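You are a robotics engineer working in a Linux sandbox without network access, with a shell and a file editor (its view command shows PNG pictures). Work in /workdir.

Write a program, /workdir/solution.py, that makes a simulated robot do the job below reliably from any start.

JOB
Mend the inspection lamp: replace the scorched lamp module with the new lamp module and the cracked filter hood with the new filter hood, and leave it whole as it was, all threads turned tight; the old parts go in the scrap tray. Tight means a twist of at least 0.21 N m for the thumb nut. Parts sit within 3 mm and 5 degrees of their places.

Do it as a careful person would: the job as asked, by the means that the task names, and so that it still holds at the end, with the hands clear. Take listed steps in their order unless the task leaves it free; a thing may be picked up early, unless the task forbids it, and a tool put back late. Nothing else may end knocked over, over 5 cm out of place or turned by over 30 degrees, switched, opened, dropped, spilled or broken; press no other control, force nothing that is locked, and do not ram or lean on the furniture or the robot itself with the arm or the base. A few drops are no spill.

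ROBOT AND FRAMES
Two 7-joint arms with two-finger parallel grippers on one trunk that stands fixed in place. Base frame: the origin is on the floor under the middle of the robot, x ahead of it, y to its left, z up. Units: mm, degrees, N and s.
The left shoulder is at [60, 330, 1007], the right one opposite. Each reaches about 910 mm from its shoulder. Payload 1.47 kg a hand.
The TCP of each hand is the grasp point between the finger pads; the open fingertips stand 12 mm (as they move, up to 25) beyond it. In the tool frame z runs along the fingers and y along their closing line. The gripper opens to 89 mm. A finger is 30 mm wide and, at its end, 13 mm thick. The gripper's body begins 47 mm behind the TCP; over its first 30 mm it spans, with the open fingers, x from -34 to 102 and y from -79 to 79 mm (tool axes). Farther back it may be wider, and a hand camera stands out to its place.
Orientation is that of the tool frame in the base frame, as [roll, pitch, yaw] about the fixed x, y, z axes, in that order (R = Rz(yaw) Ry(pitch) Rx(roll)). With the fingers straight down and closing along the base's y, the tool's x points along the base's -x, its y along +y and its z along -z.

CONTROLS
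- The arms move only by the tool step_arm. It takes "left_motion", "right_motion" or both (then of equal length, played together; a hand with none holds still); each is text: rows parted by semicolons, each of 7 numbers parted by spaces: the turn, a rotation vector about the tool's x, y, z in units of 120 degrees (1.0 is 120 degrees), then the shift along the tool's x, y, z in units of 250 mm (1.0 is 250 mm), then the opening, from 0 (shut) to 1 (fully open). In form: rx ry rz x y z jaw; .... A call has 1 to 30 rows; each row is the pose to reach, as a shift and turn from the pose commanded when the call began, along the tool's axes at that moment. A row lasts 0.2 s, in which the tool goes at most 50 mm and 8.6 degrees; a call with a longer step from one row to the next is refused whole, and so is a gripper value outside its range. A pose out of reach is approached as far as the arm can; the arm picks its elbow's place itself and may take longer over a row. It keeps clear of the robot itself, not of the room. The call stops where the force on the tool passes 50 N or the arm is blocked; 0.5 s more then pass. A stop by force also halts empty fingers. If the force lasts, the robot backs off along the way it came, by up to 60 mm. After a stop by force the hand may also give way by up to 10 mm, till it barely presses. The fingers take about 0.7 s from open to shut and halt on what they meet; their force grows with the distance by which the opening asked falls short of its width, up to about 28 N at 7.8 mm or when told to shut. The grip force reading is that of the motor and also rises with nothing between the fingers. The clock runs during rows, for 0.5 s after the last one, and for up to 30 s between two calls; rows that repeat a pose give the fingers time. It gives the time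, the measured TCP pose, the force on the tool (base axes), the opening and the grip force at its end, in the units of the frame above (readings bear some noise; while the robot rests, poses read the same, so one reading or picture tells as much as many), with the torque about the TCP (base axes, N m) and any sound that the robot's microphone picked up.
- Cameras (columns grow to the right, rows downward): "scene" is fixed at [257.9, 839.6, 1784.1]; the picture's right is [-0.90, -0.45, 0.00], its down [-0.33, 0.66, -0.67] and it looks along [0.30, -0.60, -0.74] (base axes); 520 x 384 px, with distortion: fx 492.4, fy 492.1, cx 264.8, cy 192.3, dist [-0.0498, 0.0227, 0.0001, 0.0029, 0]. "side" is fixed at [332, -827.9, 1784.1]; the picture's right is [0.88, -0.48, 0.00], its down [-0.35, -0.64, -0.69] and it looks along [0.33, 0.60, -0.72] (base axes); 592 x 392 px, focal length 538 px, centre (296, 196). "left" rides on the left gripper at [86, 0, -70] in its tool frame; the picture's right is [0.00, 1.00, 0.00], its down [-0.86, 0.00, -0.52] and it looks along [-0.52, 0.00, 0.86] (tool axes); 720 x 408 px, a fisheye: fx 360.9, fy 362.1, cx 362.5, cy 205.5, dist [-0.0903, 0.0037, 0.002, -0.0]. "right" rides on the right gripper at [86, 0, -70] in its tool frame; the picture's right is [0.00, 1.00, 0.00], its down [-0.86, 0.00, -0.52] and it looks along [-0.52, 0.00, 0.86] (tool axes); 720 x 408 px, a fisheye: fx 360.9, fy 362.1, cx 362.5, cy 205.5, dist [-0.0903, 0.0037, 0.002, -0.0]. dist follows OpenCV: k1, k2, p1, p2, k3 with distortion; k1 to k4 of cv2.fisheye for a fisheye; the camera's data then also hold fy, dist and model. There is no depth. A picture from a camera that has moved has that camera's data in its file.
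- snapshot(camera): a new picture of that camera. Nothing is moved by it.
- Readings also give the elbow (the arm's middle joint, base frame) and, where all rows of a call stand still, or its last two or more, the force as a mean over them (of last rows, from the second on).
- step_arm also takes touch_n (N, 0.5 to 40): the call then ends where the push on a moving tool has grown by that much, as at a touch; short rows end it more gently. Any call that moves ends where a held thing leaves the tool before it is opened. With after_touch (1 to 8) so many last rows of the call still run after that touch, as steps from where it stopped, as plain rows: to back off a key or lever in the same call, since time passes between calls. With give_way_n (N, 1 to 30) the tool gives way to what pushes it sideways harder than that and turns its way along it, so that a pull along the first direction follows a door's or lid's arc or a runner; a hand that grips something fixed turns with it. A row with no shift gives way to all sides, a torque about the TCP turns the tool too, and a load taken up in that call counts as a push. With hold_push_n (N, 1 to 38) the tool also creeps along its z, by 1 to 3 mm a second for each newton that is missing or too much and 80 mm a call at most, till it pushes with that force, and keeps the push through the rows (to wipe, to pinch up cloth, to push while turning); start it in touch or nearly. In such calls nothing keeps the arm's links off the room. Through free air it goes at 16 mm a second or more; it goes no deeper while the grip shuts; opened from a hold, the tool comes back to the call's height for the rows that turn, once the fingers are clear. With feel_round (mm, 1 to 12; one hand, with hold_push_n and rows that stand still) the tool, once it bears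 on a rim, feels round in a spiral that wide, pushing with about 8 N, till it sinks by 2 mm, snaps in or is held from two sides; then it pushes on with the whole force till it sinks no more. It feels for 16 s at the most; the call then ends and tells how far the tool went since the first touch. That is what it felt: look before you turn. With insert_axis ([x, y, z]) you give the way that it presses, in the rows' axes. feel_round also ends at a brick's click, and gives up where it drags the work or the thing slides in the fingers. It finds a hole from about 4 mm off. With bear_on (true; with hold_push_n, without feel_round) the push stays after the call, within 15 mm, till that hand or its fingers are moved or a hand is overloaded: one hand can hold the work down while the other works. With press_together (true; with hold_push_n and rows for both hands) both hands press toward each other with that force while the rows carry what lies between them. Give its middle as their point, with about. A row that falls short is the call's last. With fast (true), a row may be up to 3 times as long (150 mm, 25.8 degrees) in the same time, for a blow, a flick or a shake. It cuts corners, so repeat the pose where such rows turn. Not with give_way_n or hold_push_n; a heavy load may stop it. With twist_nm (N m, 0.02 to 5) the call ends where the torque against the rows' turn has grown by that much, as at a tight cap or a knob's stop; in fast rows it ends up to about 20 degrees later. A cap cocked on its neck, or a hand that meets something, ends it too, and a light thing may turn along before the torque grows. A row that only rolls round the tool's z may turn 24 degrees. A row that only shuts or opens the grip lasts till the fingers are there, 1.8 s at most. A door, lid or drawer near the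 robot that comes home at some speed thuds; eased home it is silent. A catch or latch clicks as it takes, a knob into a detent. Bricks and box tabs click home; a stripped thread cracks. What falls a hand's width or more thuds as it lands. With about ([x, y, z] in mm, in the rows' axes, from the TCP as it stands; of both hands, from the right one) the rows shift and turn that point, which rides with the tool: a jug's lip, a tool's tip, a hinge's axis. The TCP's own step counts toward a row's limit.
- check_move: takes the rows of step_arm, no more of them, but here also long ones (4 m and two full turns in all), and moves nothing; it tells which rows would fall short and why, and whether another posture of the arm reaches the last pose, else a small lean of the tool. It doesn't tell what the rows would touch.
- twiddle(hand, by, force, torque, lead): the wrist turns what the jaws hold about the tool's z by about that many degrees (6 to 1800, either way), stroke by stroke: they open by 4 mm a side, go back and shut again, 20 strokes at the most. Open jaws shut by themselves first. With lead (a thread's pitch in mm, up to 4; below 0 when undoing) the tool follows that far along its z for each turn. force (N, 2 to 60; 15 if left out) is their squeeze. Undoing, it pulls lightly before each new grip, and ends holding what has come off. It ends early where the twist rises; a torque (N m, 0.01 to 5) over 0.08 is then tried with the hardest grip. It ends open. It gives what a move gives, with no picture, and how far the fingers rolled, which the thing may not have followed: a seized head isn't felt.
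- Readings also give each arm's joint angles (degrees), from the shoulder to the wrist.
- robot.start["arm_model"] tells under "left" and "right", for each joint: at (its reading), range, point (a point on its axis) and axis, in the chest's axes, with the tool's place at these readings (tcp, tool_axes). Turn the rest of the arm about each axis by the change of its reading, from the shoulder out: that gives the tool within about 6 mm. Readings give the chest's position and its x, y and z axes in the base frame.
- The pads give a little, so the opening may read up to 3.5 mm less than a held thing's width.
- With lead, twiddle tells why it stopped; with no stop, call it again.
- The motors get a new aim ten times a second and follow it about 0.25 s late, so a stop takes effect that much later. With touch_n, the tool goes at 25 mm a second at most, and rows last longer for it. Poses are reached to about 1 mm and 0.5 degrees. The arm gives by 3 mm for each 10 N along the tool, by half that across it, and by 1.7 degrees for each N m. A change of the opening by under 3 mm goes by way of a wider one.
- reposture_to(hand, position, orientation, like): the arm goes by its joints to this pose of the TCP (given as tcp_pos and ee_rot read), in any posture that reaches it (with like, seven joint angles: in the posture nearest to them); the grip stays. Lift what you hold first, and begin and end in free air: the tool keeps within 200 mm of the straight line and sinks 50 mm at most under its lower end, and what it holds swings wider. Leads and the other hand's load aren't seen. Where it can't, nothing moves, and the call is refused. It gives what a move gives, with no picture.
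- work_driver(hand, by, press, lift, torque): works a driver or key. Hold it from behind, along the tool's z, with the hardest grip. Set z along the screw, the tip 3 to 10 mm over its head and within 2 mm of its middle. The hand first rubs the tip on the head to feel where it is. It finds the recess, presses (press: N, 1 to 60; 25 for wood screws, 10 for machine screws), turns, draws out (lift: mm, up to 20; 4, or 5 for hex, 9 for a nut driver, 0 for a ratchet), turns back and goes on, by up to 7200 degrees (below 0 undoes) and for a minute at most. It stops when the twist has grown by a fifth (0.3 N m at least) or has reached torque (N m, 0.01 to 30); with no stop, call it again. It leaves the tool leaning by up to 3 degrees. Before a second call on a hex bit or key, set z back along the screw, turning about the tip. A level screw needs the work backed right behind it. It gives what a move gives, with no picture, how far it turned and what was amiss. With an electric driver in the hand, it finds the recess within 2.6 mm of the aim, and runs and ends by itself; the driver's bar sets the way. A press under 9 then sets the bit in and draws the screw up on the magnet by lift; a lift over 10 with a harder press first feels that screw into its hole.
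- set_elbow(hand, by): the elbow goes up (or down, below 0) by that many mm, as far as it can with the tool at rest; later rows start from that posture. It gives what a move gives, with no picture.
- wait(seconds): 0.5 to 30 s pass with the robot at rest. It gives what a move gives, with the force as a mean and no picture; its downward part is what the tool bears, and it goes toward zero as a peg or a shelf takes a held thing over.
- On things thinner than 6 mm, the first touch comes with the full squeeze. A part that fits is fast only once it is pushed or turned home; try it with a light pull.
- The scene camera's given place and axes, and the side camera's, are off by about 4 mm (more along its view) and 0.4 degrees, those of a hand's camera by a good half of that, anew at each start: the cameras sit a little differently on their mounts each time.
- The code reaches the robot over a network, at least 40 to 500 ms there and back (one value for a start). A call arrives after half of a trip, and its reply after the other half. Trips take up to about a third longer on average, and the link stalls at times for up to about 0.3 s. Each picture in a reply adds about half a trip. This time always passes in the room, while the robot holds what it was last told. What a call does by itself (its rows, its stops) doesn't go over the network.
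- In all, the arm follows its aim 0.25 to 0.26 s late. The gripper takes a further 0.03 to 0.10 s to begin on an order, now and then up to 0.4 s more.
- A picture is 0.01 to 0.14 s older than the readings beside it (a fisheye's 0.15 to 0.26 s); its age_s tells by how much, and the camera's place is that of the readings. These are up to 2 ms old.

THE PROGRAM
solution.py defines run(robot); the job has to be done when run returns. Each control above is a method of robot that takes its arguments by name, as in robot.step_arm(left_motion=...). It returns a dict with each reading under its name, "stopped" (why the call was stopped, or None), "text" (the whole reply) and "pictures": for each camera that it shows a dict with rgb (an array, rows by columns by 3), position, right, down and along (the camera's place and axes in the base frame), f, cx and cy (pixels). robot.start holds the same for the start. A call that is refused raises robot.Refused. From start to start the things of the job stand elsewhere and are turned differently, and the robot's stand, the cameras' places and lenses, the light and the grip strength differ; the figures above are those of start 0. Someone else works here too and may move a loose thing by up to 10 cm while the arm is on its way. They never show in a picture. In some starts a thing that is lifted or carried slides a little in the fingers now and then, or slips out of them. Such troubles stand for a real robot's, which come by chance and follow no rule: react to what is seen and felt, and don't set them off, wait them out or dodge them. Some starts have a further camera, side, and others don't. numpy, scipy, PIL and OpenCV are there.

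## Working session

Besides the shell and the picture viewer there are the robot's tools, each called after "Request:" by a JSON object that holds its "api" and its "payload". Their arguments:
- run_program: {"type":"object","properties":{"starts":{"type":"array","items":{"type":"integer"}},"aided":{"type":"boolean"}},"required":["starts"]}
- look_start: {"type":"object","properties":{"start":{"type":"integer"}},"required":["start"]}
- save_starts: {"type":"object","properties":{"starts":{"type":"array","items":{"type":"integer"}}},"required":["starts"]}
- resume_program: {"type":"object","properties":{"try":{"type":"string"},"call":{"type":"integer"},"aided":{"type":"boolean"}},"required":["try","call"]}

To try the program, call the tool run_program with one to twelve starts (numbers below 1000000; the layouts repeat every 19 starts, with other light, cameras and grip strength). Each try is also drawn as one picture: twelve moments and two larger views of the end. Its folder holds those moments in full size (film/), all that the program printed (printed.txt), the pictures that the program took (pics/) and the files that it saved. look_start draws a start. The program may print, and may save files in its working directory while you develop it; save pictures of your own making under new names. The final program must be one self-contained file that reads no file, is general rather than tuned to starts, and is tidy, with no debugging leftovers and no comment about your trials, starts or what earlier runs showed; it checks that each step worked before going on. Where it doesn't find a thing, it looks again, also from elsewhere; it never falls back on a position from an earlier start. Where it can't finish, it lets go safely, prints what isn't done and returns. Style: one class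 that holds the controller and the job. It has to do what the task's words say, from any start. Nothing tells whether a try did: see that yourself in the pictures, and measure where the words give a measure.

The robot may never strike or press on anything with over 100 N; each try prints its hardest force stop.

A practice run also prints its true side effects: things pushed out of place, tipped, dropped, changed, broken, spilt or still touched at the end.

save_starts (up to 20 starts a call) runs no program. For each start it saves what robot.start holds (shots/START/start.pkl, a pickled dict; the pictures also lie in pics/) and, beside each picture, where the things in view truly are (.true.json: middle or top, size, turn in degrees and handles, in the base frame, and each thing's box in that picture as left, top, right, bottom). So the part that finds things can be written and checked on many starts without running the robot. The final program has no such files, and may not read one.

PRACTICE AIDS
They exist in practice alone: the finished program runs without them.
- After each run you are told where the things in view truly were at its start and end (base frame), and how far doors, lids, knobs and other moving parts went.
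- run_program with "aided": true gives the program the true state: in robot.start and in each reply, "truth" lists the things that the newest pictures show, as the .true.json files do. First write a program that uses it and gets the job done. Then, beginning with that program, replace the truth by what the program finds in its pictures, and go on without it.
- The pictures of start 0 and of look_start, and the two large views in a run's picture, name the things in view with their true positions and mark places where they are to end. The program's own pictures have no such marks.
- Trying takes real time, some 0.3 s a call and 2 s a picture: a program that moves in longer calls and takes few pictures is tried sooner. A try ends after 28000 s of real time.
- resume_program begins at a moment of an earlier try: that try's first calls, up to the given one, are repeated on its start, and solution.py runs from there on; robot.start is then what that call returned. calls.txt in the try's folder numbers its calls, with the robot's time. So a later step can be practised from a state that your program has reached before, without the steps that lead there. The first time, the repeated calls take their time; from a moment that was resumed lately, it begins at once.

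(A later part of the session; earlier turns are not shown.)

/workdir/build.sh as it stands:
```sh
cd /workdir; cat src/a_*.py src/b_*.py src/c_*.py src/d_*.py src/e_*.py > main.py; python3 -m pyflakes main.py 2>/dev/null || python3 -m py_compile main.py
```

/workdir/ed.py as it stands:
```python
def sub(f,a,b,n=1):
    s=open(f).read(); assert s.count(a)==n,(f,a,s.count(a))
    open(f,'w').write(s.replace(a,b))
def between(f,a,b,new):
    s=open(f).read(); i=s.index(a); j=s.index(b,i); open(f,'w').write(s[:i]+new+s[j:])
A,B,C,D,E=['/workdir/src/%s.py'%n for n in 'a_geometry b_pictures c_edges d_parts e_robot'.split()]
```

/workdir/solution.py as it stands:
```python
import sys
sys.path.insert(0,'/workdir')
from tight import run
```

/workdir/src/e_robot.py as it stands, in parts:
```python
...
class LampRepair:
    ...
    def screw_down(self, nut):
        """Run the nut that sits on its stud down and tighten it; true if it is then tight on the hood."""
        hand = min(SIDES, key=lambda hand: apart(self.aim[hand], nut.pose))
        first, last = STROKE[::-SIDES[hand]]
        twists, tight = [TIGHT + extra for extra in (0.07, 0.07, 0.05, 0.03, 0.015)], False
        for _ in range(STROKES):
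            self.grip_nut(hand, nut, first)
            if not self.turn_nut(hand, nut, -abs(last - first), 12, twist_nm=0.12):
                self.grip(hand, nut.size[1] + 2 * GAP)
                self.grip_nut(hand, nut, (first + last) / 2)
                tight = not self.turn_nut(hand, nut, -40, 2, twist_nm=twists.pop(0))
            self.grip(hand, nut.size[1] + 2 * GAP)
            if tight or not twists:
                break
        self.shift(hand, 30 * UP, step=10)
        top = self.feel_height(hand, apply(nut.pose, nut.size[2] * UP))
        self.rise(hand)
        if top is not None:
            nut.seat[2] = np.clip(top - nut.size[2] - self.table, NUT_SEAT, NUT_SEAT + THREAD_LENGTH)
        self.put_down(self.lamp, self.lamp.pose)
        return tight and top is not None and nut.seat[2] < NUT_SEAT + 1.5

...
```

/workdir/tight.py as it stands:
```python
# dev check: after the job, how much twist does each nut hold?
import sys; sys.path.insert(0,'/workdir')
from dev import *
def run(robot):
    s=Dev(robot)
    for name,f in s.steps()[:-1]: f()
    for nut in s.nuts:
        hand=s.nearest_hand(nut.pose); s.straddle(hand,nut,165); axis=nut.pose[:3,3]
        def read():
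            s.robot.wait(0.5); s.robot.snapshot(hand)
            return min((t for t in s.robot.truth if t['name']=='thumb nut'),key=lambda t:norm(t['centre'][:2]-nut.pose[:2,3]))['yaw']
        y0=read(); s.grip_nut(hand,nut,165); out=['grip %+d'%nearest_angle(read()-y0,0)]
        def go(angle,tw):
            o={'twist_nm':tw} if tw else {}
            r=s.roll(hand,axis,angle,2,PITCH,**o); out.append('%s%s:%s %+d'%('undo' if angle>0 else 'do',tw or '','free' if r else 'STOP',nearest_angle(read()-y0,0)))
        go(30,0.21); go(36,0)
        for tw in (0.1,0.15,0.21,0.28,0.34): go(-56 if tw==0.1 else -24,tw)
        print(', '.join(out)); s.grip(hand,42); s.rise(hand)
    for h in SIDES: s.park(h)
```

Request:
{"api": "run_program", "payload": {"starts": [27,30,42], "aided": true}}

```text
start 27: the program ran to its end; ended at 1096 s after 639 calls; force stops 0; side effects: none; picture: runs/038_start27/film.png
truly, at the start (base frame, mm): filter hood middle [437.0, 227.0, 751.0], turned -11.0 degrees; lamp module middle [605.0, -85.0, 751.0], turned 65.0 degrees; thumb nut middle [480.0, 13.0, 819.0], turned -90.0 degrees; thumb nut middle [480.0, -183.0, 819.0], turned -90.0 degrees; cracked filter hood middle [480.0, -85.0, 799.0], turned -90.0 degrees; tray top [505.0, -323.0, 744.0], turned -82.0 degrees; lamp housing middle [480.0, -85.0, 782.0], turned -90.0 degrees; scrap tray middle [505.0, -323.0, 752.0], turned -82.0 degrees; blue last forepart middle [446.0, 395.0, 751.0], turned -180.0 degrees; orange instep block middle [605.0, 395.0, 763.0], turned -180.0 degrees; lamp leaflet middle [812.0, -120.0, 873.0], turned -102.0 degrees; yellow last heel middle [529.0, 485.0, 774.0], turned -180.0 degrees
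truly, at the end (base frame, mm): filter hood middle [480.0, -85.0, 799.0], turned -89.0 degrees; lamp module middle [479.0, -85.0, 789.0], turned -3.0 degrees; thumb nut middle [478.0, 13.0, 819.0], turned -95.0 degrees; thumb nut middle [480.0, -183.0, 819.0], turned 163.0 degrees; scorched lamp module middle [499.0, -286.0, 755.0], turned 68.0 degrees; cracked filter hood middle [507.0, -338.0, 755.0], turned -173.0 degrees; tray top [505.0, -323.0, 744.0], turned -82.0 degrees; blue last forepart middle [446.0, 395.0, 751.0], turned -180.0 degrees; yellow last heel middle [529.0, 485.0, 774.0], turned -180.0 degrees; green last forepart middle [452.0, 570.0, 751.0], turned -180.0 degrees; scrap tray middle [505.0, -323.0, 752.0], turned -82.0 degrees; yellow instep block middle [609.0, 480.0, 763.0], turned -180.0 degrees; orange instep block middle [605.0, 395.0, 763.0], turned -180.0 degrees; orange last heel middle [636.0, 570.0, 774.0], turned -180.0 degrees
the new module is not where it was
grip +0, undo0.21:STOP +1, undo:free +36, do0.1:STOP +13, do0.15:STOP +8, do0.21:STOP +4, do0.28:STOP +1, do0.34:STOP -1
grip +0, undo0.21:STOP +0, undo:free +18, do0.1:STOP +16, do0.15:STOP +11, do0.21:STOP +7, do0.28:STOP +2, do0.34:STOP -1

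start 30: the program ran to its end; ended at 994 s after 588 calls; force stops 0; side effects: none; picture: runs/038_start30/film.png
truly, at the start (base frame, mm): filter hood middle [482.0, 167.0, 751.0], turned -16.0 degrees; lamp module middle [648.0, -126.0, 751.0], turned -123.0 degrees; thumb nut middle [530.0, 63.0, 819.0], turned -90.0 degrees; thumb nut middle [530.0, -133.0, 819.0], turned -90.0 degrees; cracked filter hood middle [530.0, -35.0, 799.0], turned -90.0 degrees; tray top [538.0, -285.0, 744.0], turned -76.0 degrees; scrap tray middle [538.0, -285.0, 752.0], turned -76.0 degrees; lamp housing middle [530.0, -35.0, 782.0], turned -90.0 degrees; blue last forepart middle [496.0, 445.0, 751.0], turned -180.0 degrees
truly, at the end (base frame, mm): filter hood middle [531.0, -35.0, 799.0], turned -89.0 degrees; lamp module middle [531.0, -35.0, 789.0], turned -138.0 degrees; thumb nut middle [530.0, 63.0, 819.0], turned -139.0 degrees; thumb nut middle [531.0, -133.0, 819.0], turned 146.0 degrees; scorched lamp module middle [470.0, -260.0, 755.0], turned -106.0 degrees; cracked filter hood middle [543.0, -300.0, 755.0], turned -166.0 degrees; tray top [538.0, -285.0, 744.0], turned -76.0 degrees; blue last forepart middle [496.0, 445.0, 751.0], turned -180.0 degrees; yellow last heel middle [579.0, 535.0, 774.0], turned -180.0 degrees; green last forepart middle [501.0, 620.0, 751.0], turned -180.0 degrees; scrap tray middle [538.0, -285.0, 752.0], turned -76.0 degrees; orange instep block middle [655.0, 445.0, 763.0], turned -180.0 degrees
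grip +0, undo0.21:STOP +1, undo:free +38, do0.1:STOP +13, do0.15:STOP +7, do0.21:STOP +4, do0.28:STOP +0, do0.34:free -4
grip +0, undo0.21:free +30, undo:free +66, do0.1:STOP +12, do0.15:STOP +7, do0.21:STOP +4, do0.28:STOP +0, do0.34:STOP -2

start 42: the program ran to its end; ended at 1002 s after 616 calls; force stops 0; side effects: none; picture: runs/038_start42/film.png
truly, at the start (base frame, mm): filter hood middle [591.0, 325.0, 751.0], turned -6.0 degrees; lamp module middle [737.0, 132.0, 751.0], turned -85.0 degrees; thumb nut middle [630.0, 113.0, 819.0], turned -90.0 degrees; thumb nut middle [630.0, -83.0, 819.0], turned -90.0 degrees; cracked filter hood middle [630.0, 15.0, 799.0], turned -90.0 degrees; tray top [680.0, -254.0, 744.0], turned -90.0 degrees; lamp housing middle [630.0, 15.0, 782.0], turned -90.0 degrees; scrap tray middle [680.0, -254.0, 752.0], turned -90.0 degrees
truly, at the end (base frame, mm): filter hood middle [631.0, 15.0, 799.0], turned -90.0 degrees; lamp module middle [630.0, 15.0, 789.0], turned -85.0 degrees; thumb nut middle [630.0, 113.0, 819.0], turned -73.0 degrees; thumb nut middle [630.0, -83.0, 819.0], turned 131.0 degrees; scorched lamp module middle [680.0, -291.0, 755.0], turned -120.0 degrees; cracked filter hood middle [680.0, -238.0, 755.0], turned -180.0 degrees; tray top [680.0, -254.0, 744.0], turned -90.0 degrees; blue last forepart middle [596.0, 495.0, 751.0], turned -180.0 degrees
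the thumb nut has slipped out of the left hand
grip +0, undo0.21:STOP +0, undo:free +36, do0.1:STOP +13, do0.15:STOP +8, do0.21:STOP +4, do0.28:STOP +0, do0.34:STOP -2
grip +0, undo0.21:free +30, undo:free +66, do0.1:STOP +12, do0.15:STOP +7, do0.21:STOP +3, do0.28:STOP -1, do0.34:STOP -3
```

```bash
cd /workdir && cat > e1.py <<'E'
from ed import *
sub(E,"for extra in (0.07, 0.07, 0.05, 0.03, 0.015)]","for extra in (0.1, 0.1, 0.07, 0.05, 0.03, 0.015)]")
E
python e1.py && bash build.sh && cat drops.py && printf "import sys\nsys.path.insert(0,'/workdir')\nfrom drops import run\n" > solution.py; rm -rf runs/037* runs/031*/film runs/032*/film
```

```text
import sys; sys.path.insert(0,'/workdir')
from dev import *
def run(robot):
    s=Dev(robot); rng=np.random.default_rng(int(abs(robot.start['pictures']['scene']['rgb'].sum())))
    try:
        st=s.steps()
        for name,f in st[:5]: f()
        hood=s.new_hood
        for k in range(6):
            state={}
            def places():
                r=np.random.default_rng(seed)
                return [upright(apply(s.lamp.pose,[r.uniform(-130,130),r.uniform(-60,60),110]),r.uniform(0,180) if r.random()<.5 else 90+r.uniform(-15,15))]
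            seed=rng.integers(1e9)
            def deliver():
                if s.carry(hood,places()) is None: return
                h=hood.hand; hood.pose=s.held_pose(hood); hood.hand=None; s.grip(h,70); state['n']=s.robot.n; state['t']=s.robot.t
                s.out('DROP'); s.look(h); t=[t for t in s.robot.truth if t['name']=='filter hood']
                print('drop',k,t and (np.array(t[0]['centre'])-s.lamp.pose[:3,3]).round(),t and (t[0]['yaw'],t[0]['tilt']),end=' ')
                raise InterruptedError('')
            s.bring(hood,places,deliver,lambda: state and hood.hand is None and not hood.tipped)
            print('   ok %.0f s'%(s.robot.t-state['t']))
    except Exception as e:
        print('FAILED',repr(e)); s.out(traceback.format_exc())
    finally: pickle.dump(s.log,open('log.pkl','wb'))
```

Request:
{"api": "run_program", "payload": {"starts": [2,3,6,11], "aided": true}}

```text
start 2: the program ran to its end; ended at 981 s after 457 calls; force stops 0; side effects: ul hood on the floor; picture: runs/039_start2/film.png
truly, at the start (base frame, mm): filter hood middle [581.0, 97.0, 751.0], turned -148.0 degrees; lamp module middle [583.0, -77.0, 751.0], turned 39.0 degrees; thumb nut middle [480.0, -37.0, 819.0], turned -90.0 degrees; thumb nut middle [480.0, -233.0, 819.0], turned -90.0 degrees; cracked filter hood middle [480.0, -135.0, 799.0], turned -90.0 degrees; tray top [523.0, -393.0, 744.0], turned -86.0 degrees; lamp housing middle [480.0, -135.0, 782.0], turned -90.0 degrees; scrap tray middle [523.0, -393.0, 752.0], turned -86.0 degrees; blue last forepart middle [446.0, 345.0, 751.0], turned -180.0 degrees
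truly, at the end (base frame, mm): filter hood middle [242.0, -207.0, 11.0], turned 38.0 degrees; lamp module middle [480.0, -83.0, 789.0], turned -90.0 degrees; lamp module middle [583.0, -77.0, 751.0], turned 39.0 degrees; lamp module middle [479.0, -187.0, 789.0], turned -90.0 degrees; thumb nut middle [379.0, -35.0, 749.0], turned 165.0 degrees; thumb nut middle [341.0, -243.0, 749.0], turned -73.0 degrees; scorched lamp module middle [480.0, -135.0, 789.0], turned -90.0 degrees; cracked filter hood middle [522.0, -378.0, 755.0], turned -176.0 degrees; tray top [524.0, -395.0, 744.0], turned -86.0 degrees; scrap tray middle [524.0, -395.0, 752.0], turned -86.0 degrees; blue last forepart middle [446.0, 345.0, 751.0], turned -180.0 degrees; lamp housing middle [480.0, -135.0, 782.0], turned -90.0 degrees; orange instep block middle [605.0, 345.0, 763.0], turned -180.0 degrees; yellow last heel middle [529.0, 435.0, 774.0], turned -180.0 degrees
drop 0 [-124.    5.   12.] (-128.0, 180) 
   ok 115 s
drop 1 [105. -76.  25.] (-105.0, 173) 
   ok 102 s
drop 2 [-237.  -71. -728.] (38.0, 180) 
FAILED RuntimeError('the new hood is nowhere to be seen')

start 3: the program ran to its end; ended at 957 s after 558 calls; force stops 0; side effects: none; picture: runs/039_start3/film.png
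truly, at the start (base frame, mm): filter hood middle [521.0, 349.0, 751.0], turned 6.0 degrees; lamp module middle [432.0, 0.0, 751.0], turned -176.0 degrees; thumb nut middle [530.0, 113.0, 819.0], turned -90.0 degrees; thumb nut middle [530.0, -83.0, 819.0], turned -90.0 degrees; cracked filter hood middle [530.0, 15.0, 799.0], turned -90.0 degrees; tray top [552.0, -243.0, 744.0], turned -76.0 degrees; lamp housing middle [530.0, 15.0, 782.0], turned -90.0 degrees; scrap tray middle [552.0, -243.0, 752.0], turned -76.0 degrees; blue last forepart middle [496.0, 495.0, 751.0], turned -180.0 degrees
truly, at the end (base frame, mm): filter hood middle [511.0, 214.0, 751.0], turned 180.0 degrees; lamp module middle [530.0, 67.0, 789.0], turned -90.0 degrees; lamp module middle [415.0, -1.0, 751.0], turned -175.0 degrees; lamp module middle [530.0, -37.0, 789.0], turned -90.0 degrees; thumb nut middle [430.0, 115.0, 749.0], turned -77.0 degrees; thumb nut middle [427.0, -87.0, 749.0], turned 168.0 degrees; scorched lamp module middle [530.0, 15.0, 789.0], turned -90.0 degrees; cracked filter hood middle [548.0, -228.0, 755.0], turned -165.0 degrees; tray top [552.0, -243.0, 744.0], turned -76.0 degrees; lamp housing middle [530.0, 15.0, 782.0], turned -90.0 degrees; blue last forepart middle [496.0, 495.0, 751.0], turned -180.0 degrees; orange instep block middle [655.0, 495.0, 763.0], turned -180.0 degrees; yellow last heel middle [579.0, 585.0, 774.0], turned -180.0 degrees; green last forepart middle [501.0, 670.0, 751.0], turned -180.0 degrees; yellow instep block middle [659.0, 580.0, 763.0], turned -180.0 degrees; lamp leaflet middle [907.0, 52.0, 873.0], turned -84.0 degrees
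drop 0 [162.  36.  12.] (-65.0, 0) 
   ok 14 s
drop 1 [129.  91.  12.] (-81.0, 180) 
   ok 98 s
drop 2 [ -29. -129.   60.] (-112.0, 27) 
   ok 72 s
drop 3 [-95.  46.  32.] (70.0, 178) 
   ok 105 s
drop 4 [ -93. -126.   16.] (121.0, 3) 
   ok 8 s
the new hood is not where it was
drop 5 [  49. -141.   56.] (150.0, 29) 
   ok 62 s

start 6: the program ran to its end; ended at 1235 s after 559 calls; force stops 0; side effects: none; picture: runs/039_start6/film.png
truly, at the start (base frame, mm): filter hood middle [644.0, 123.0, 751.0], turned 6.0 degrees; lamp module middle [513.0, 224.0, 751.0], turned -140.0 degrees; thumb nut middle [630.0, 13.0, 819.0], turned -90.0 degrees; thumb nut middle [630.0, -183.0, 819.0], turned -90.0 degrees; cracked filter hood middle [630.0, -85.0, 799.0], turned -90.0 degrees; tray top [645.0, -355.0, 744.0], turned -92.0 degrees; lamp housing middle [630.0, -85.0, 782.0], turned -90.0 degrees; blue last forepart middle [596.0, 395.0, 751.0], turned -180.0 degrees; scrap tray middle [645.0, -355.0, 752.0], turned -92.0 degrees
truly, at the end (base frame, mm): filter hood middle [833.0, -51.0, 751.0], turned -79.0 degrees; lamp module middle [630.0, -32.0, 789.0], turned -90.0 degrees; lamp module middle [513.0, 224.0, 751.0], turned -140.0 degrees; lamp module middle [630.0, -136.0, 789.0], turned -90.0 degrees; thumb nut middle [532.0, 15.0, 749.0], turned -76.0 degrees; thumb nut middle [521.0, -188.0, 749.0], turned 179.0 degrees; scorched lamp module middle [630.0, -84.0, 789.0], turned -90.0 degrees; cracked filter hood middle [645.0, -371.0, 755.0], turned 178.0 degrees; tray top [645.0, -355.0, 744.0], turned -92.0 degrees; lamp housing middle [630.0, -84.0, 782.0], turned -90.0 degrees; scrap tray middle [645.0, -355.0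, 752.0], turned -92.0 degrees; lamp leaflet middle [980.0, -100.0, 873.0], turned -77.0 degrees; blue last forepart middle [596.0, 395.0, 751.0], turned -180.0 degrees; green last forepart middle [602.0, 570.0, 751.0], turned -180.0 degrees; yellow last heel middle [679.0, 485.0, 774.0], turned -180.0 degrees
the new hood is not where it was
drop 0 [-89. -23.  11.] (-72.0, 0) 
   ok 11 s
drop 1 [153. 103.  25.] (97.0, 90) 
   ok 138 s
drop 2 [155.  23.  11.] (-79.0, 180) 
the new hood is not where it was
the new hood is not where it was
no hand can take the new hood from where it seems to be
no hand can take the new hood from where it seems to be
no hand can take the new hood from where it seems to be
no hand can take the new hood from where it seems to be
no hand can take the new hood from where it seems to be
no hand can take the new hood from where it seems to be
no hand can take the new hood from where it seems to be
no hand can take the new hood from where it seems to be
no hand can take the new hood from where it seems to be
FAILED RuntimeError('the new hood could not be brought to its place')

start 11: the program ran to its end; ended at 1093 s after 549 calls; force stops 0; side effects: ul hood on the floor; picture: runs/039_start11/film.png
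truly, at the start (base frame, mm): filter hood middle [482.0, 167.0, 751.0], turned -16.0 degrees; lamp module middle [648.0, -126.0, 751.0], turned -123.0 degrees; thumb nut middle [530.0, 63.0, 819.0], turned -90.0 degrees; thumb nut middle [530.0, -133.0, 819.0], turned -90.0 degrees; cracked filter hood middle [530.0, -35.0, 799.0], turned -90.0 degrees; tray top [538.0, -285.0, 744.0], turned -76.0 degrees; scrap tray middle [538.0, -285.0, 752.0], turned -76.0 degrees; lamp housing middle [530.0, -35.0, 782.0], turned -90.0 degrees; blue last forepart middle [496.0, 445.0, 751.0], turned -180.0 degrees
truly, at the end (base frame, mm): filter hood middle [287.0, -91.0, 40.0], turned 134.0 degrees; lamp module middle [530.0, 17.0, 789.0], turned -90.0 degrees; lamp module middle [648.0, -126.0, 751.0], turned -123.0 degrees; lamp module middle [530.0, -87.0, 789.0], turned -90.0 degrees; thumb nut middle [430.0, 66.0, 749.0], turned -75.0 degrees; thumb nut middle [420.0, -130.0, 753.0], turned 171.0 degrees; scorched lamp module middle [530.0, -35.0, 789.0], turned -90.0 degrees; cracked filter hood middle [543.0, -299.0, 755.0], turned -166.0 degrees; tray top [538.0, -285.0, 744.0], turned -76.0 degrees; blue last forepart middle [496.0, 445.0, 751.0], turned -180.0 degrees; scrap tray middle [538.0, -285.0, 752.0], turned -76.0 degrees; lamp housing middle [530.0, -35.0, 782.0], turned -90.0 degrees; orange instep block middle [655.0, 445.0, 763.0], turned -180.0 degrees; lamp leaflet middle [826.0, 32.0, 873.0], turned -92.0 degrees; yellow last heel middle [579.0, 535.0, 774.0], turned -180.0 degrees
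drop 0 [-78. -41.  41.] (-6.0, 24) 
   ok 75 s
drop 1 [-245.  -55. -700.] (134.0, 163) 
the new hood is not where it was
the new hood is not where it was
the new hood is not where it was
FAILED RuntimeError('the new hood is nowhere to be seen')
```

```bash
cd /workdir && ls && bash build.sh && cp main.py solution.py && wc -l solution.py && diff -r src src_036 | head -30; grep -n "open(\|import \|np.load\|imwrite\|pickle" solution.py
```

```text
__pycache__
base.py
build.sh
collect.py
core0.py
dev.py
drops.py
drops2.py
drops3.py
drops4.py
e1.py
ed.py
kin.py
main.py
mont.py
mounts.pkl
off.py
pics
rd.py
runs
rv.py
shots
slides.py
solution.py
src
src_024
src_028
src_029
src_036
start0
summ.py
t.py
t2.py
t3.py
t4.py
t5.py
t6.py
t7.py
t8.py
t_cal.py
t_ex.py
t_fall.py
t_fall2.py
t_nut.py
t_nut2.py
t_places.py
tight.py
tip1.py
tip2.py
tip3.py
tools_truth.py
v
vt.py
vw.py
wrapper.py
1565 solution.py
diff -r src/e_robot.py src_036/e_robot.py
893c893
<         twists, tight = [TIGHT + extra for extra in (0.1, 0.1, 0.07, 0.05, 0.03, 0.015)], False
---
>         twists, tight = [TIGHT + extra for extra in (0.07, 0.07, 0.05, 0.03, 0.015)], False
6:from functools import partial
7:from itertools import combinations, product
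8:from types import SimpleNamespace
10:import cv2
11:import numpy as np
12:from numpy.linalg import inv, norm
13:from scipy.spatial.transform import Rotation
```

```bash
cd /workdir && sed -n 1,520p solution.py
```

```text
"""Mend the inspection lamp: new lamp module, new filter hood, old parts into the scrap tray.

Poses are 4 x 4 matrices in the base frame (mm, degrees). A part's origin is the middle of its
underside, with z up and x along its length.
"""
from functools import partial
from itertools import combinations, product
from types import SimpleNamespace

import cv2
import numpy as np
from numpy.linalg import inv, norm
from scipy.spatial.transform import Rotation

UP = np.array([0.0, 0.0, 1.0])
FINGERS_DOWN = np.diag([-1.0, 1.0, -1.0])


# ---------------------------------------------------------------- geometry

def turn(x=0.0, y=0.0, z=0.0):
    """Rotation matrix of a rotation vector."""
    return Rotation.from_rotvec([x, y, z], degrees=True).as_matrix()


def frame(position=(0, 0, 0), rotation=np.eye(3)):
    pose = np.eye(4)
    pose[:3, :3], pose[:3, 3] = rotation, position
    return pose


def upright(position, yaw=0.0):
    return frame(position, turn(z=yaw))


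def nudge(change):
    """Pose of a small change: three shifts and a rotation vector."""
    return frame(change[:3], turn(*change[3:6]))


def moved(pose, by):
    return frame(pose[:3, 3] + by, pose[:3, :3])


def apply(pose, points):
    return np.asarray(points) @ pose[:3, :3].T + pose[:3, 3]


def heading(vector):
    return np.degrees(np.arctan2(vector[1], vector[0]))


def nearest_angle(angle, to, period=360):
    return angle + period * np.round((to - angle) / period)


def tool_axes(yaw, lean=0.0):
    """Fingers down; at yaw 0 the camera is on the robot's side, and a lean raises it."""
    return turn(z=yaw) @ FINGERS_DOWN @ turn(y=lean)


def yaw_and_lean(tool):
    """A tool pose's yaw, and the rotation vector of what is left."""
    _, _, z, w = Rotation.from_matrix(tool[:3, :3] @ FINGERS_DOWN).as_quat()
    yaw = np.degrees(2 * np.arctan2(z, w))
    return yaw, Rotation.from_matrix(tool_axes(yaw).T @ tool[:3, :3]).as_rotvec(degrees=True)


def apart(a, b):
    """Level distance between two poses."""
    return norm(a[:2, 3] - b[:2, 3])


def tilt(pose):
    return np.degrees(np.arccos(np.clip(pose[2, 2], -1, 1)))


def box_points(xs, ys, zs):
    return np.array(list(product(xs, ys, zs)), float)


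def fingertip(opening):
    """How far the fingertips stand beyond the TCP."""
    return np.sqrt(55 ** 2 - (opening / 2 - 8) ** 2) - 29.5


# ---------------------------------------------------------------- pictures

def make_view(picture):
    """A picture with its camera model and the colour channels that the parts stand out in."""
    rgb = picture["rgb"].astype(np.float32)
    pale = (np.ptp(rgb, axis=2) < 0.25 * rgb.max(axis=2)) & (rgb.min(axis=2) > 70)
    rgb /= np.median(rgb[pale], axis=0) if pale.sum() > 500 else 160.0
    r, g, b = cv2.split(cv2.GaussianBlur(rgb, (0, 0), 0.7))
    light = (r + g + b) / 3
    tints = {"brass": np.minimum(np.minimum(r, g) - b, 3 * g - 1.6 * r),
             "violet": np.minimum(b - g, 3 * (b - g) - 4 * (g - r)),
             "red": r - np.maximum(g, b),
             "brown": 2 * np.minimum(3 * (g - b), 2 * (r - g) - (g - b))}
    channels = {name: np.maximum(tint, 0) / (0.3 * light + 0.25) for name, tint in tints.items()}
    grey = np.minimum(0.62 - light, light / 5 - np.ptp([r, g, b], axis=0))
    channels.update(light=2 * np.sqrt(light), dark=-2 * np.sqrt(light), grey=grey)
    axes = np.column_stack([picture["right"], picture["down"], picture["along"]])
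    fisheye = picture.get("model") == "fisheye"
    dist = picture.get("dist")
    return SimpleNamespace(
        rgb=cv2.merge([r, g, b]), channels=channels, fisheye=fisheye,
        camera=frame(picture["position"], Rotation.from_matrix(axes).as_matrix()),
        lens=np.array([[picture["f"], 0, picture["cx"]],
                       [0, picture.get("fy", picture["f"]), picture["cy"]], [0, 0, 1]], float),
        dist=np.zeros(5) if dist is None else np.array(dist, float),
        clear=np.ones(light.shape, np.uint8))


def project(view, points, camera=None):
    """Pixels of base-frame points; those that are not before the camera land far outside."""
    local = apply(inv(view.camera if camera is None else camera), points)
    ahead = local[:, 2] > 0.2 * norm(local, axis=1)
    local[~ahead] = UP
    if view.fisheye:
        pixels = cv2.fisheye.distortPoints((local[:, :2] / local[:, 2:])[None], view.lens, view.dist)
    else:
        pixels = cv2.projectPoints(local, np.zeros(3), np.zeros(3), view.lens, view.dist)[0]
    return np.where(ahead[:, None], pixels.reshape(-1, 2), -1e4)


def rays(view, pixels):
    """Unit directions in the base frame that these pixels look along."""
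    undistort = cv2.fisheye.undistortPoints if view.fisheye else cv2.undistortPoints
    flat = undistort(np.array(pixels, float).reshape(-1, 1, 2), view.lens, view.dist).reshape(-1, 2)
    along = np.column_stack([flat, np.ones(len(flat))]) @ view.camera[:3, :3].T
    return along / norm(along, axis=1, keepdims=True)


def on_level(view, pixels, height):
    """Where these pixels meet the level plane at that height."""
    along, eye = rays(view, pixels), view.camera[:3, 3]
    return eye + along * ((height - eye[2]) / np.minimum(along[:, 2], -0.05))[:, None]


def meeting(eye_a, a, eye_b, b):
    """Where two rays come closest: the point, the gap left, and how far it is along each."""
    s, t = np.linalg.lstsq(np.column_stack([a, -b]), eye_b - eye_a, rcond=None)[0]
    return (t * (eye_a + s * a) + s * (eye_b + t * b)) / (s + t), norm(eye_a + s * a - eye_b - t * b), s, t


def sample(image, pixels):
    """Values of an image at an array of pixels; zero outside it."""
    pixels = np.asarray(pixels, np.float32)
    values = cv2.remap(image, np.atleast_2d(pixels[..., 0]), np.atleast_2d(pixels[..., 1]),
                       cv2.INTER_NEAREST if image.dtype == np.uint8 else cv2.INTER_LINEAR)
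    return values.reshape(pixels.shape[:-1] + image.shape[2:])


def hide(view, points):
    """Mark the part of the picture that a convex body covers."""
    pixels = project(view, points)
    pixels = pixels[pixels[:, 0] > -5e3].astype(np.int32)
    if len(pixels) > 2:
        cv2.fillConvexPoly(view.clear, cv2.convexHull(pixels), 0)


def hide_hand(view, tool, opening):
    """Mark the fingers, their links and the dark corners outside the lens."""
    if view.fisheye:
        rows, columns = np.indices(view.clear.shape)
        radius = np.hypot(columns - view.lens[0, 2], rows - view.lens[1, 2])
        view.clear[radius > 0.97 * view.lens[0, 0]] = 0
    half, end = opening / 2, fingertip(opening)
    across = np.linspace(-16, 16, 5)
    for side in (-1, 1):
        hide(view, apply(tool, box_points(across, side * np.array([half - 1, half + 16]),
                                          np.linspace(end - 40, end + 1.5, 5))))
        hide(view, apply(tool, box_points(across * 1.3, side * np.array([0.6 * half, half + 26]),
                                          np.linspace(-60, end - 38, 5))))


def blobs(view, channel, level):
    """Outlines (pixel arrays) of the patches of a colour; thin lines do not part them."""
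    mask = (view.channels[channel] > level) & (view.clear > 0)
    mask = cv2.morphologyEx(mask.astype(np.uint8), cv2.MORPH_CLOSE, np.ones((7, 7), np.uint8))
    outlines = cv2.findContours(mask, cv2.RETR_EXTERNAL, cv2.CHAIN_APPROX_NONE)[0]
    return [outline[:, 0].astype(float) for outline in outlines if len(outline) >= 4]


def bare_table(view):
    """Mask of the pixels that are pale, grey and smooth."""
    light = cv2.GaussianBlur(view.rgb.mean(axis=2), (0, 0), 1.0)
    steep = np.hypot(*np.gradient(light))
    bare = (np.ptp(view.rgb, axis=2) < 0.4 * light) & (light > 0.5) & (light < 1.35) & (steep < 0.03)
    return bare.astype(np.uint8) * view.clear


# ---------------------------------------------------------------- edge models
# An edge is (channel, rows of point, tangent, outward direction): the channel falls outward.
# The channel "either" stands for a step in brightness whichever way it goes.

def arc(centre, radius, middle=0.0, span=360.0):
    count = max(2, int(span / 360 * (16 + 2.5 * radius)))
    angles = np.radians(middle + span * ((np.arange(count) + 0.5) / count - 0.5))
    out = np.column_stack([np.cos(angles), np.sin(angles), np.zeros(count)])
    return np.hstack([centre + radius * out, np.cross(UP, out), out])


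def inward(rows):
    return rows * np.repeat([1, 1, -1], 3)


def line(start, end, out, count):
    start, end = np.array(start, float), np.array(end, float)
    points = start + (np.arange(count)[:, None] + 0.5) / count * (end - start)
    return np.hstack([points, np.tile([*(end - start) / norm(end - start), *out], (count, 1))])


def slab(length, width, top, eye, corner, depth=0.0, taper=0.0):
    """Outline of a level plate, or of a box with tapering walls under it, without the corners."""
    rows = []
    for (half, run, count), yaw in zip([(length / 2, width / 2, 14), (width / 2, length / 2, 24)] * 2,
                                       (0, 90, 180, 270)):
        out, along, _ = turn(z=yaw).T
        middle = half * out + top * UP
        if (eye - middle) @ (depth * out - taper * UP) > 0:
            middle -= taper * out + depth * UP
        rows.append(line(middle - (run - corner) * along, middle + (run - corner) * along, out, count))
    return np.vstack(rows)


def block(centre, half, eye):
    """Outline of a box from any side: the edges between the faces that are seen and those that are not."""
    rows = []
    for run, a, b in product(range(3), (-1, 1), (-1, 1)):
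        along, first, second = np.roll(np.eye(3), -run, axis=0) * [[1], [a], [b]]
        middle = centre + half * (first + second)
        if ((eye - middle) @ first > 0) != ((eye - middle) @ second > 0):
            rows.append(line(middle - half * along, middle + half * along, first + second, int(half[run] / 3) + 1))
    return np.vstack(rows)


def barrel(foot, radius, height, eye, bottom=True, sides=True):
    """Outline of a cylinder along z as seen from the eye."""
    foot = np.array(foot, float)
    facing = heading(eye - foot)
    half = np.degrees(np.arccos(min(1.0, radius / (norm((eye - foot)[:2]) + 1e-6))))
    near, far = (facing, 2 * half), (facing + 180, 360 - 2 * half)
    rows = [arc(foot + height * UP, radius, *(far if eye[2] > foot[2] + height else near))]
    if sides and half > 45:
        for side in (-1, 1):
            out = turn(z=facing + side * half)[:, 0]
            rows.append(line(foot + radius * out, foot + radius * out + height * UP, out, 6))
    if bottom and (half > 10 or eye[2] < foot[2]):
        rows.append(arc(foot, radius, *(near if eye[2] > foot[2] else far)))
    return np.vstack(rows)


def beside(rows, foot, radius, height, eye):
    """Those rows that are seen neither behind nor in front of a cylinder."""
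    sight = (rows[:, :3] - eye) / norm(rows[:, :3] - eye, axis=1, keepdims=True)
    path = rows[:, :3] - foot + np.arange(-30, 30, 0.5)[:, None, None] * sight
    inside = (norm(path[..., :2], axis=2) < radius + 0.5) & (np.abs(path[..., 2] - height / 2) < height / 2 + 0.5)
    return rows[~inside.any(axis=0)]


def edge_steps(view, pose, edges, reach):
    """Look across each edge for the step that belongs to it, up to `reach` mm away.

    Gives the points (in the part's frame), their normals and found places in the picture,
    and whether a step was found at all.
    """
    rows = np.vstack([r for _, r in edges])
    names = np.concatenate([[name] * len(r) for name, r in edges])
    at, along, out = (project(view, apply(pose, rows[:, :3] + d)) for d in (0, rows[:, 3:6], rows[:, 6:]))
    normal = (along - at)[:, ::-1] * [1, -1]
    normal /= norm(normal, axis=1, keepdims=True) + 1e-9
    normal *= np.where(np.sum(normal * (out - at), axis=1) < 0, -1, 1)[:, None]
    seen = np.all([sample(view.clear, at + k * normal) for k in (-2, 0, 2)], axis=0)
    rows, names, at, normal = rows[seen], names[seen], at[seen], normal[seen]
    if len(rows) < 8:
        return None
    limit = np.maximum(2.0, reach * view.lens[0, 0] / norm(apply(pose, rows[:, :3]) - view.camera[:3, 3], axis=1))
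    offsets = np.arange(-np.ceil(limit.max()) - 2, np.ceil(limit.max()) + 2.1, 0.5)
    pixels = at[:, None] + offsets[:, None] * normal[:, None]
    fall = np.zeros((len(rows), len(offsets) - 4))
    for name in set(names):
        values = sample(view.channels["light" if name == "either" else name], pixels[names == name])
        drop = values[:, :-4] - values[:, 4:]
        fall[names == name] = np.abs(drop) if name == "either" else drop
    clear = sample(view.clear, pixels)
    fall *= clear[:, :-4] * clear[:, 4:]
    offsets, each = offsets[2:-2], np.arange(len(rows))
    best = np.argmax((fall * np.exp(-0.5 * (offsets / limit[:, None]) ** 2))[:, 1:-1], axis=1) + 1
    for _ in range(2):
        best = np.clip(best + np.argmax([fall[each, best + k] for k in (-1, 0, 1)], axis=0) - 1, 1, len(offsets) - 2)
    before, peak, after = (fall[each, best + k] for k in (-1, 0, 1))
    offset = offsets[best] + 0.5 * np.clip((before - after) / (2 * (before - 2 * peak + after) - 1e-9), -1, 1)
    found = (peak > 0.06) & (np.abs(offset) <= limit)
    return rows[:, :3], normal, at + offset[:, None] * normal, found


def fit(views, model, pose, freedom, reach=4.0, mount_freedom=np.zeros(6), level=False):
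    """Fit a part's edge model to the views, and with `mount_freedom` the camera's mount too.

    `freedom` gives the spread of the pose's three shifts and three turns, in its own axes or,
    with `level`, in those of the base. Gives the pose, the share and number of edge points that
    agree with it, the doubt left about its place (mm) and the mount's correction.
    """
    spread = np.concatenate([freedom, mount_freedom]).astype(float)
    free, change = np.flatnonzero(spread), np.zeros(12)
    edges = [model(apply(inv(pose), view.camera[:3, 3])) for view in views]
    axes = frame(rotation=pose[:3, :3].T if level else np.eye(3))

    def placed(change):
        return pose @ axes @ nudge(change) @ axes.T

    def misses(change):
        part, mount = placed(change), nudge(change[6:])
        return np.concatenate([np.sum((project(v, apply(part, points), v.camera @ mount) - places) * normal, axis=1)
                               for v, (points, normal, places, _) in steps])

    for distance in (reach, reach, reach / 2, 1.0, 0.6):
        steps = [(view, edge_steps(SimpleNamespace(**{**vars(view), "camera": view.camera @ nudge(change[6:])}),
                                   placed(change), edge, distance)) for view, edge in zip(views, edges)]
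        steps = [(view, step) for view, step in steps if step is not None]
        if not steps:
            return SimpleNamespace(pose=pose, share=0.0, count=0, doubt=np.inf, mount=np.eye(4))
        found = np.concatenate([step[3] for _, step in steps])
        miss = misses(change)
        slope = np.column_stack([(misses(change + 0.01 * np.eye(12)[k]) - miss) / 0.01 for k in free])
        update = np.zeros(len(free))
        for softness in np.geomspace(1 + distance, 0.5, 6):
            weight = found / (1 + ((miss + slope @ update) / softness) ** 2)
            doubt = inv(slope.T @ (weight[:, None] * slope) + np.diag(spread[free] ** -2.0))
            update = -doubt @ (slope.T @ (weight * miss) + change[free] / spread[free] ** 2)
        change[free] += update
    agree = found & (np.abs(misses(change)) < 1.0)
    return SimpleNamespace(pose=placed(change), share=agree.mean(), count=agree.sum(),
                           doubt=np.sqrt(doubt[0, 0] + doubt[1, 1]), mount=nudge(change[6:]))


# ---------------------------------------------------------------- the parts

STUD_PLACES = (-98.0, 98.0)     # along the lamp
SOCKET_PLACES = (-52.0, 0.0, 52.0)
SOCKET_FLOOR, HOUSING_TOP, HOOD_SEAT, NUT_SEAT, STUD_TOP = 38.0, 46.0, 48.0, 70.0, 85.0
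THREAD_LENGTH, PITCH = 7.0, 1.25
TRAY_FLOOR, BOSS_HEIGHT = 4.0, 7.0
GAP = 7.0                       # between an open finger and the part


def nut_edges(eye):
    return [("brass", barrel((0, 0, 0), 14.05, 18, eye, bottom=False)), ("brass", inward(arc(18 * UP, 3.85)))]


def module_edges(eye):
    led = barrel(18.6 * UP, 3.0, 1.7, eye, sides=False)
    return [("either", arc(22 * UP, 15.4)), ("either", arc(22 * UP, 13.0)), ("violet", led), ("dark", led)]


def scorched_edges(eye):
    return [("brown", barrel((0, 0, 0), 15.4, 22, eye, bottom=False)), ("brown", inward(arc(22 * UP, 13.0)))]


def hood_edges(eye):
    return [("violet", slab(145.6, 39.8, 22, eye, corner=2))]


def nut_outline(eye):
    """A nut from any side: its boss, its head and, if one face is turned to the eye, its hole and near rims."""
    boss, head = (0 * UP, 7.9, BOSS_HEIGHT), (BOSS_HEIGHT * UP, 14.05, 18 - BOSS_HEIGHT)
    rows, rims = [beside(barrel(*boss, eye), *head, eye), beside(barrel(*head, eye), *boss, eye)], []
    if abs(eye[2]) > norm(eye[:2]):
        rows.append(inward(arc(18 * UP, 3.85) if eye[2] > 0 else arc(0 * UP, 4.3)))
        rims = [(18 * UP, 14.05)] if eye[2] > 0 else [(0 * UP, 8.8), head[:2]]
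    return [("brass", np.vstack(rows))] + [("either", arc(*rim, heading(eye), 150)) for rim in rims]


def module_outline(eye):
    """A sound module from any side; from below, only its flat foot stands out."""
    if eye[2] < -norm(eye[:2]):
        return [("light", arc(0 * UP, 15.4))]
    return [("either", barrel(0 * UP, 15.4, 22, eye))]


def scorched_outline(eye):
    return [("brown", barrel(0 * UP, 15.4, 22, eye))]


def hood_outline(eye):
    """A hood from any side: its body and ears, and its window from above or through the open underside."""
    ears = block(20 * UP, (113, 15, 2), eye)
    edges = [("dark", block(11 * UP, (76.5, 25, 11), eye)), ("dark", ears[np.abs(ears[:, 0]) > 80])]
    if eye[2] > 22 + 0.2 * abs(eye[1]):
        edges += hood_edges(eye)
    elif eye[2] < -0.7 * abs(eye[1]):
        edges.append(("violet", slab(146, 41, 19, eye, corner=2, depth=19)))
    return edges


def stud_edges(eye):
    return [("light", barrel((NUT_SEAT + 2) * UP, 3.0, STUD_TOP - NUT_SEAT - 2, eye, bottom=False))]


def tray_edges(eye):
    return [("red", slab(270, 150, 25, eye, corner=15, depth=25, taper=4))]


# size: length, width, height.
# edges, outline: its edge model when it lies level, and in any attitude.
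# patch: channel, level, length, width and height of the coloured patch that gives the part away.
# least: the share of its edge points that must be found.
# levels: the heights at which it may lie on the lamp.
# play: how far it may be from where the fingers took it (three shifts, three turns).
# pull: the force (N) that lifting it may take.
# grasps: lean about the closing line, lean across it, and the fingertips' height over its underside.
# rescues: grasps for when it is tipped or hemmed in, also with the place along it and the face.
# tints: the channels and levels in which a round part shows when it has fallen.
# rests, foot: the tilts at which it may come to rest, with the height of its middle; its width below.
LEANED = [(lean, 0, 2.5) for lean in (15, -15, 25, -25, 35, -35)]
AWKWARD = [*product((0, 15, -15, 25, -25), [0], [2.5], (0, 6, -6)), *product((35, -35, 44, -44), [0], [2.5])]
NUT = dict(size=(28, 28, 18), edges=nut_edges, outline=nut_outline, patch=("brass", 0.6, 30, 30, 12), least=0.45,
           levels=(HOUSING_TOP, NUT_SEAT, NUT_SEAT + THREAD_LENGTH), play=(0.1, 0.5, 2, 0, 0, 0), pull=8,
           grasps=[(0, 0, 3.0)] + LEANED, rescues=[*product([180], [0], [5.5], (0, 6, -6)), (-90, 0, -24.5), *AWKWARD],
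           tints=[("brass", 0.6)], rests={0: 9, 49: 12, 90: 14, 180: 9}, foot=18)
MODULE = dict(size=(31, 31, 22), edges=module_edges, outline=module_outline, patch=("violet", 0.4, 7, 7, 19.4),
              least=0.27, levels=(SOCKET_FLOOR, HOUSING_TOP, HOOD_SEAT), play=(0.1, 0.5, 2, 0, 0, 0), pull=18,
              grasps=[(0, 0, 10.5)] + LEANED,
              rescues=[*product([180], [0], [7.5], (0, 6, -6)), (-90, 0, -22.5), *AWKWARD],
              tints=[("light", level) for level in (2.1, 2.2, 2.3, 2.4)], rests={90: 15.5, 180: 11}, foot=31)
SCORCHED = dict(MODULE, edges=scorched_edges, outline=scorched_outline, patch=("brown", 0.5, 33, 33, 17), least=0.33,
                grasps=[(0, 0, 10.5), (8, 0, 10.5), (-8, 0, 10.5)] + LEANED, tints=[("brown", 0.5)])
HOOD = dict(size=(226, 50, 22), edges=hood_edges, outline=hood_outline, patch=("violet", 0.6, 146, 40, 22), least=0.45,
            levels=(HOOD_SEAT,), play=(3, 1, 2, 0.5, 3, 1), pull=8,
            grasps=list(product((0, 10, -10, 20, -20), (0, 8, -8, 16, -16), [3.0])),
            rescues=[(lean, side_lean, (50 if face % 2 else 22) - depth, along, face)
                     for lean, side_lean, depth, along, face
                     in product((0, -15, 15), (0, 10, -10, 20, -20), (19, 13), (-22, -38, -54), range(4))])
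TRAY = dict(size=(270, 150, 25), edges=tray_edges, patch=("red", 0.6, 270, 150, 18), least=0.45, levels=())


def make_part(name, kind, pose=None, seat=None):
    """`seat` is the part's place in the lamp while it is fitted there.

    `hand` and `hold` (the tool's pose in the part's frame) are set while the part is held.
    """
    return SimpleNamespace(name=name, kind=kind, pose=pose, seat=seat, hand=None, hold=None, tipped=False,
                           round=kind["size"][0] == kind["size"][1], **kind)


def edge_model(part):
    return part.outline if part.tipped else part.edges


def from_above(hold):
    return hold[2, 2] < -0.7


def grasp(part, lean, side_lean, tip_height, along=0.0, face=0):
    """The tool's pose in the part's frame; `face` counts quarter turns about the part's length, from its top."""
    width, height = part.size[1:][::-1 if face % 2 else 1]
    rolled = frame((along, 0, part.size[2] / 2), turn(x=90 * face)) @ frame(-height / 2 * UP)
    rotation = FINGERS_DOWN @ turn(side_lean, lean)
    tips = box_points((-15, 15), (-width / 2 - 4, width / 2 + 4), [6]) @ rotation.T
    return rolled @ frame((tip_height - tips[:, 2].min()) * UP, rotation) @ frame([0, 0, 6 - fingertip(width)])


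def span(part, hold):
    """How wide the part is between the fingers, which may hold it a little askew."""
    if part.round and not from_above(hold):
        return part.foot
    across = np.abs(hold[1:3, 1])
    return part.size[1 + across.argmax()] * across.max() + 19 * across.min()


def hand_points(width):
    """Points on the outside of the hand (tool frame), from gripping that width to letting it go."""
    half, end = width / 2, fingertip(width)
    fingers = [box_points((-15, -5, 5, 15), side * np.array([half + 2, half + GAP + thickness]), [end - back])
               for side in (-1, 1) for back, thickness in ((0, 13), (15, 14), (30, 20), (45, 26))]
    palm = box_points(np.linspace(-34, 34, 6), np.linspace(-79, 79, 13), [-47])
    camera = box_points(np.linspace(46, 102, 5), np.linspace(-45, 45, 8), [-47])
    wrist = box_points((-40, 40), (-40, 40), (-150, -250))
    return np.vstack(fingers + [palm, camera, wrist])


def body_points(part):
    """Points along the outline of a part's underside and top."""
    length, width, height = part.size
    if part.round:
        return np.vstack([arc(z * UP, width / 2)[::3, :3] for z in (0, height)])
    return box_points(np.linspace(-length / 2, length / 2, 17), (-width / 2, width / 2), (0, height))


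def guess_poses(view, part, level):
    """Poses on that level that the patches of the part's colour suggest."""
    channel, strength, length, width, height = part.patch
    poses = []
    for outline in blobs(view, channel, strength):
        points = on_level(view, outline, level + height)[:, :2].astype(np.float32)
        centre, extent, angle = cv2.minAreaRect(points)
        if part.round:
            if 0.3 * width < min(extent) and max(extent) < 1.9 * width:
                poses.append(upright([*centre, level]))
            continue
        for seen, yaw in ((extent, angle), (extent[::-1], angle + 90)):
            if 0.3 * length < seen[0] < length + 25 and 0.5 * width < seen[1] < width + 25:
                slack = [(-gap, gap) if gap > 3 else (0,) for gap in (np.array([length, width]) - seen) / 2]
                poses += [upright([*centre, level], yaw) @ frame([*shift, 0]) for shift in product(*slack)]
    return poses


def guess_tipped(views, channel, strength, length):
    """Poses whose x runs along a patch of that length, of which two views show all or most."""
    sights = []
    for view in views:
        for outline in blobs(view, channel, strength):
            run = outline @ np.linalg.svd(outline - outline.mean(axis=0), False)[2][0]
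            if np.ptp(run) > 40:
                ends = [outline[np.abs(run - end) < 0.05 * np.ptp(run)].mean(axis=0) for end in (run.min(), run.max())]
                sights.append((view.camera[:3, 3], rays(view, ends)))
    poses = []
    for ((eye_a, a), (eye_b, b)), order in product(combinations(sights, 2), (1, -1)):
```

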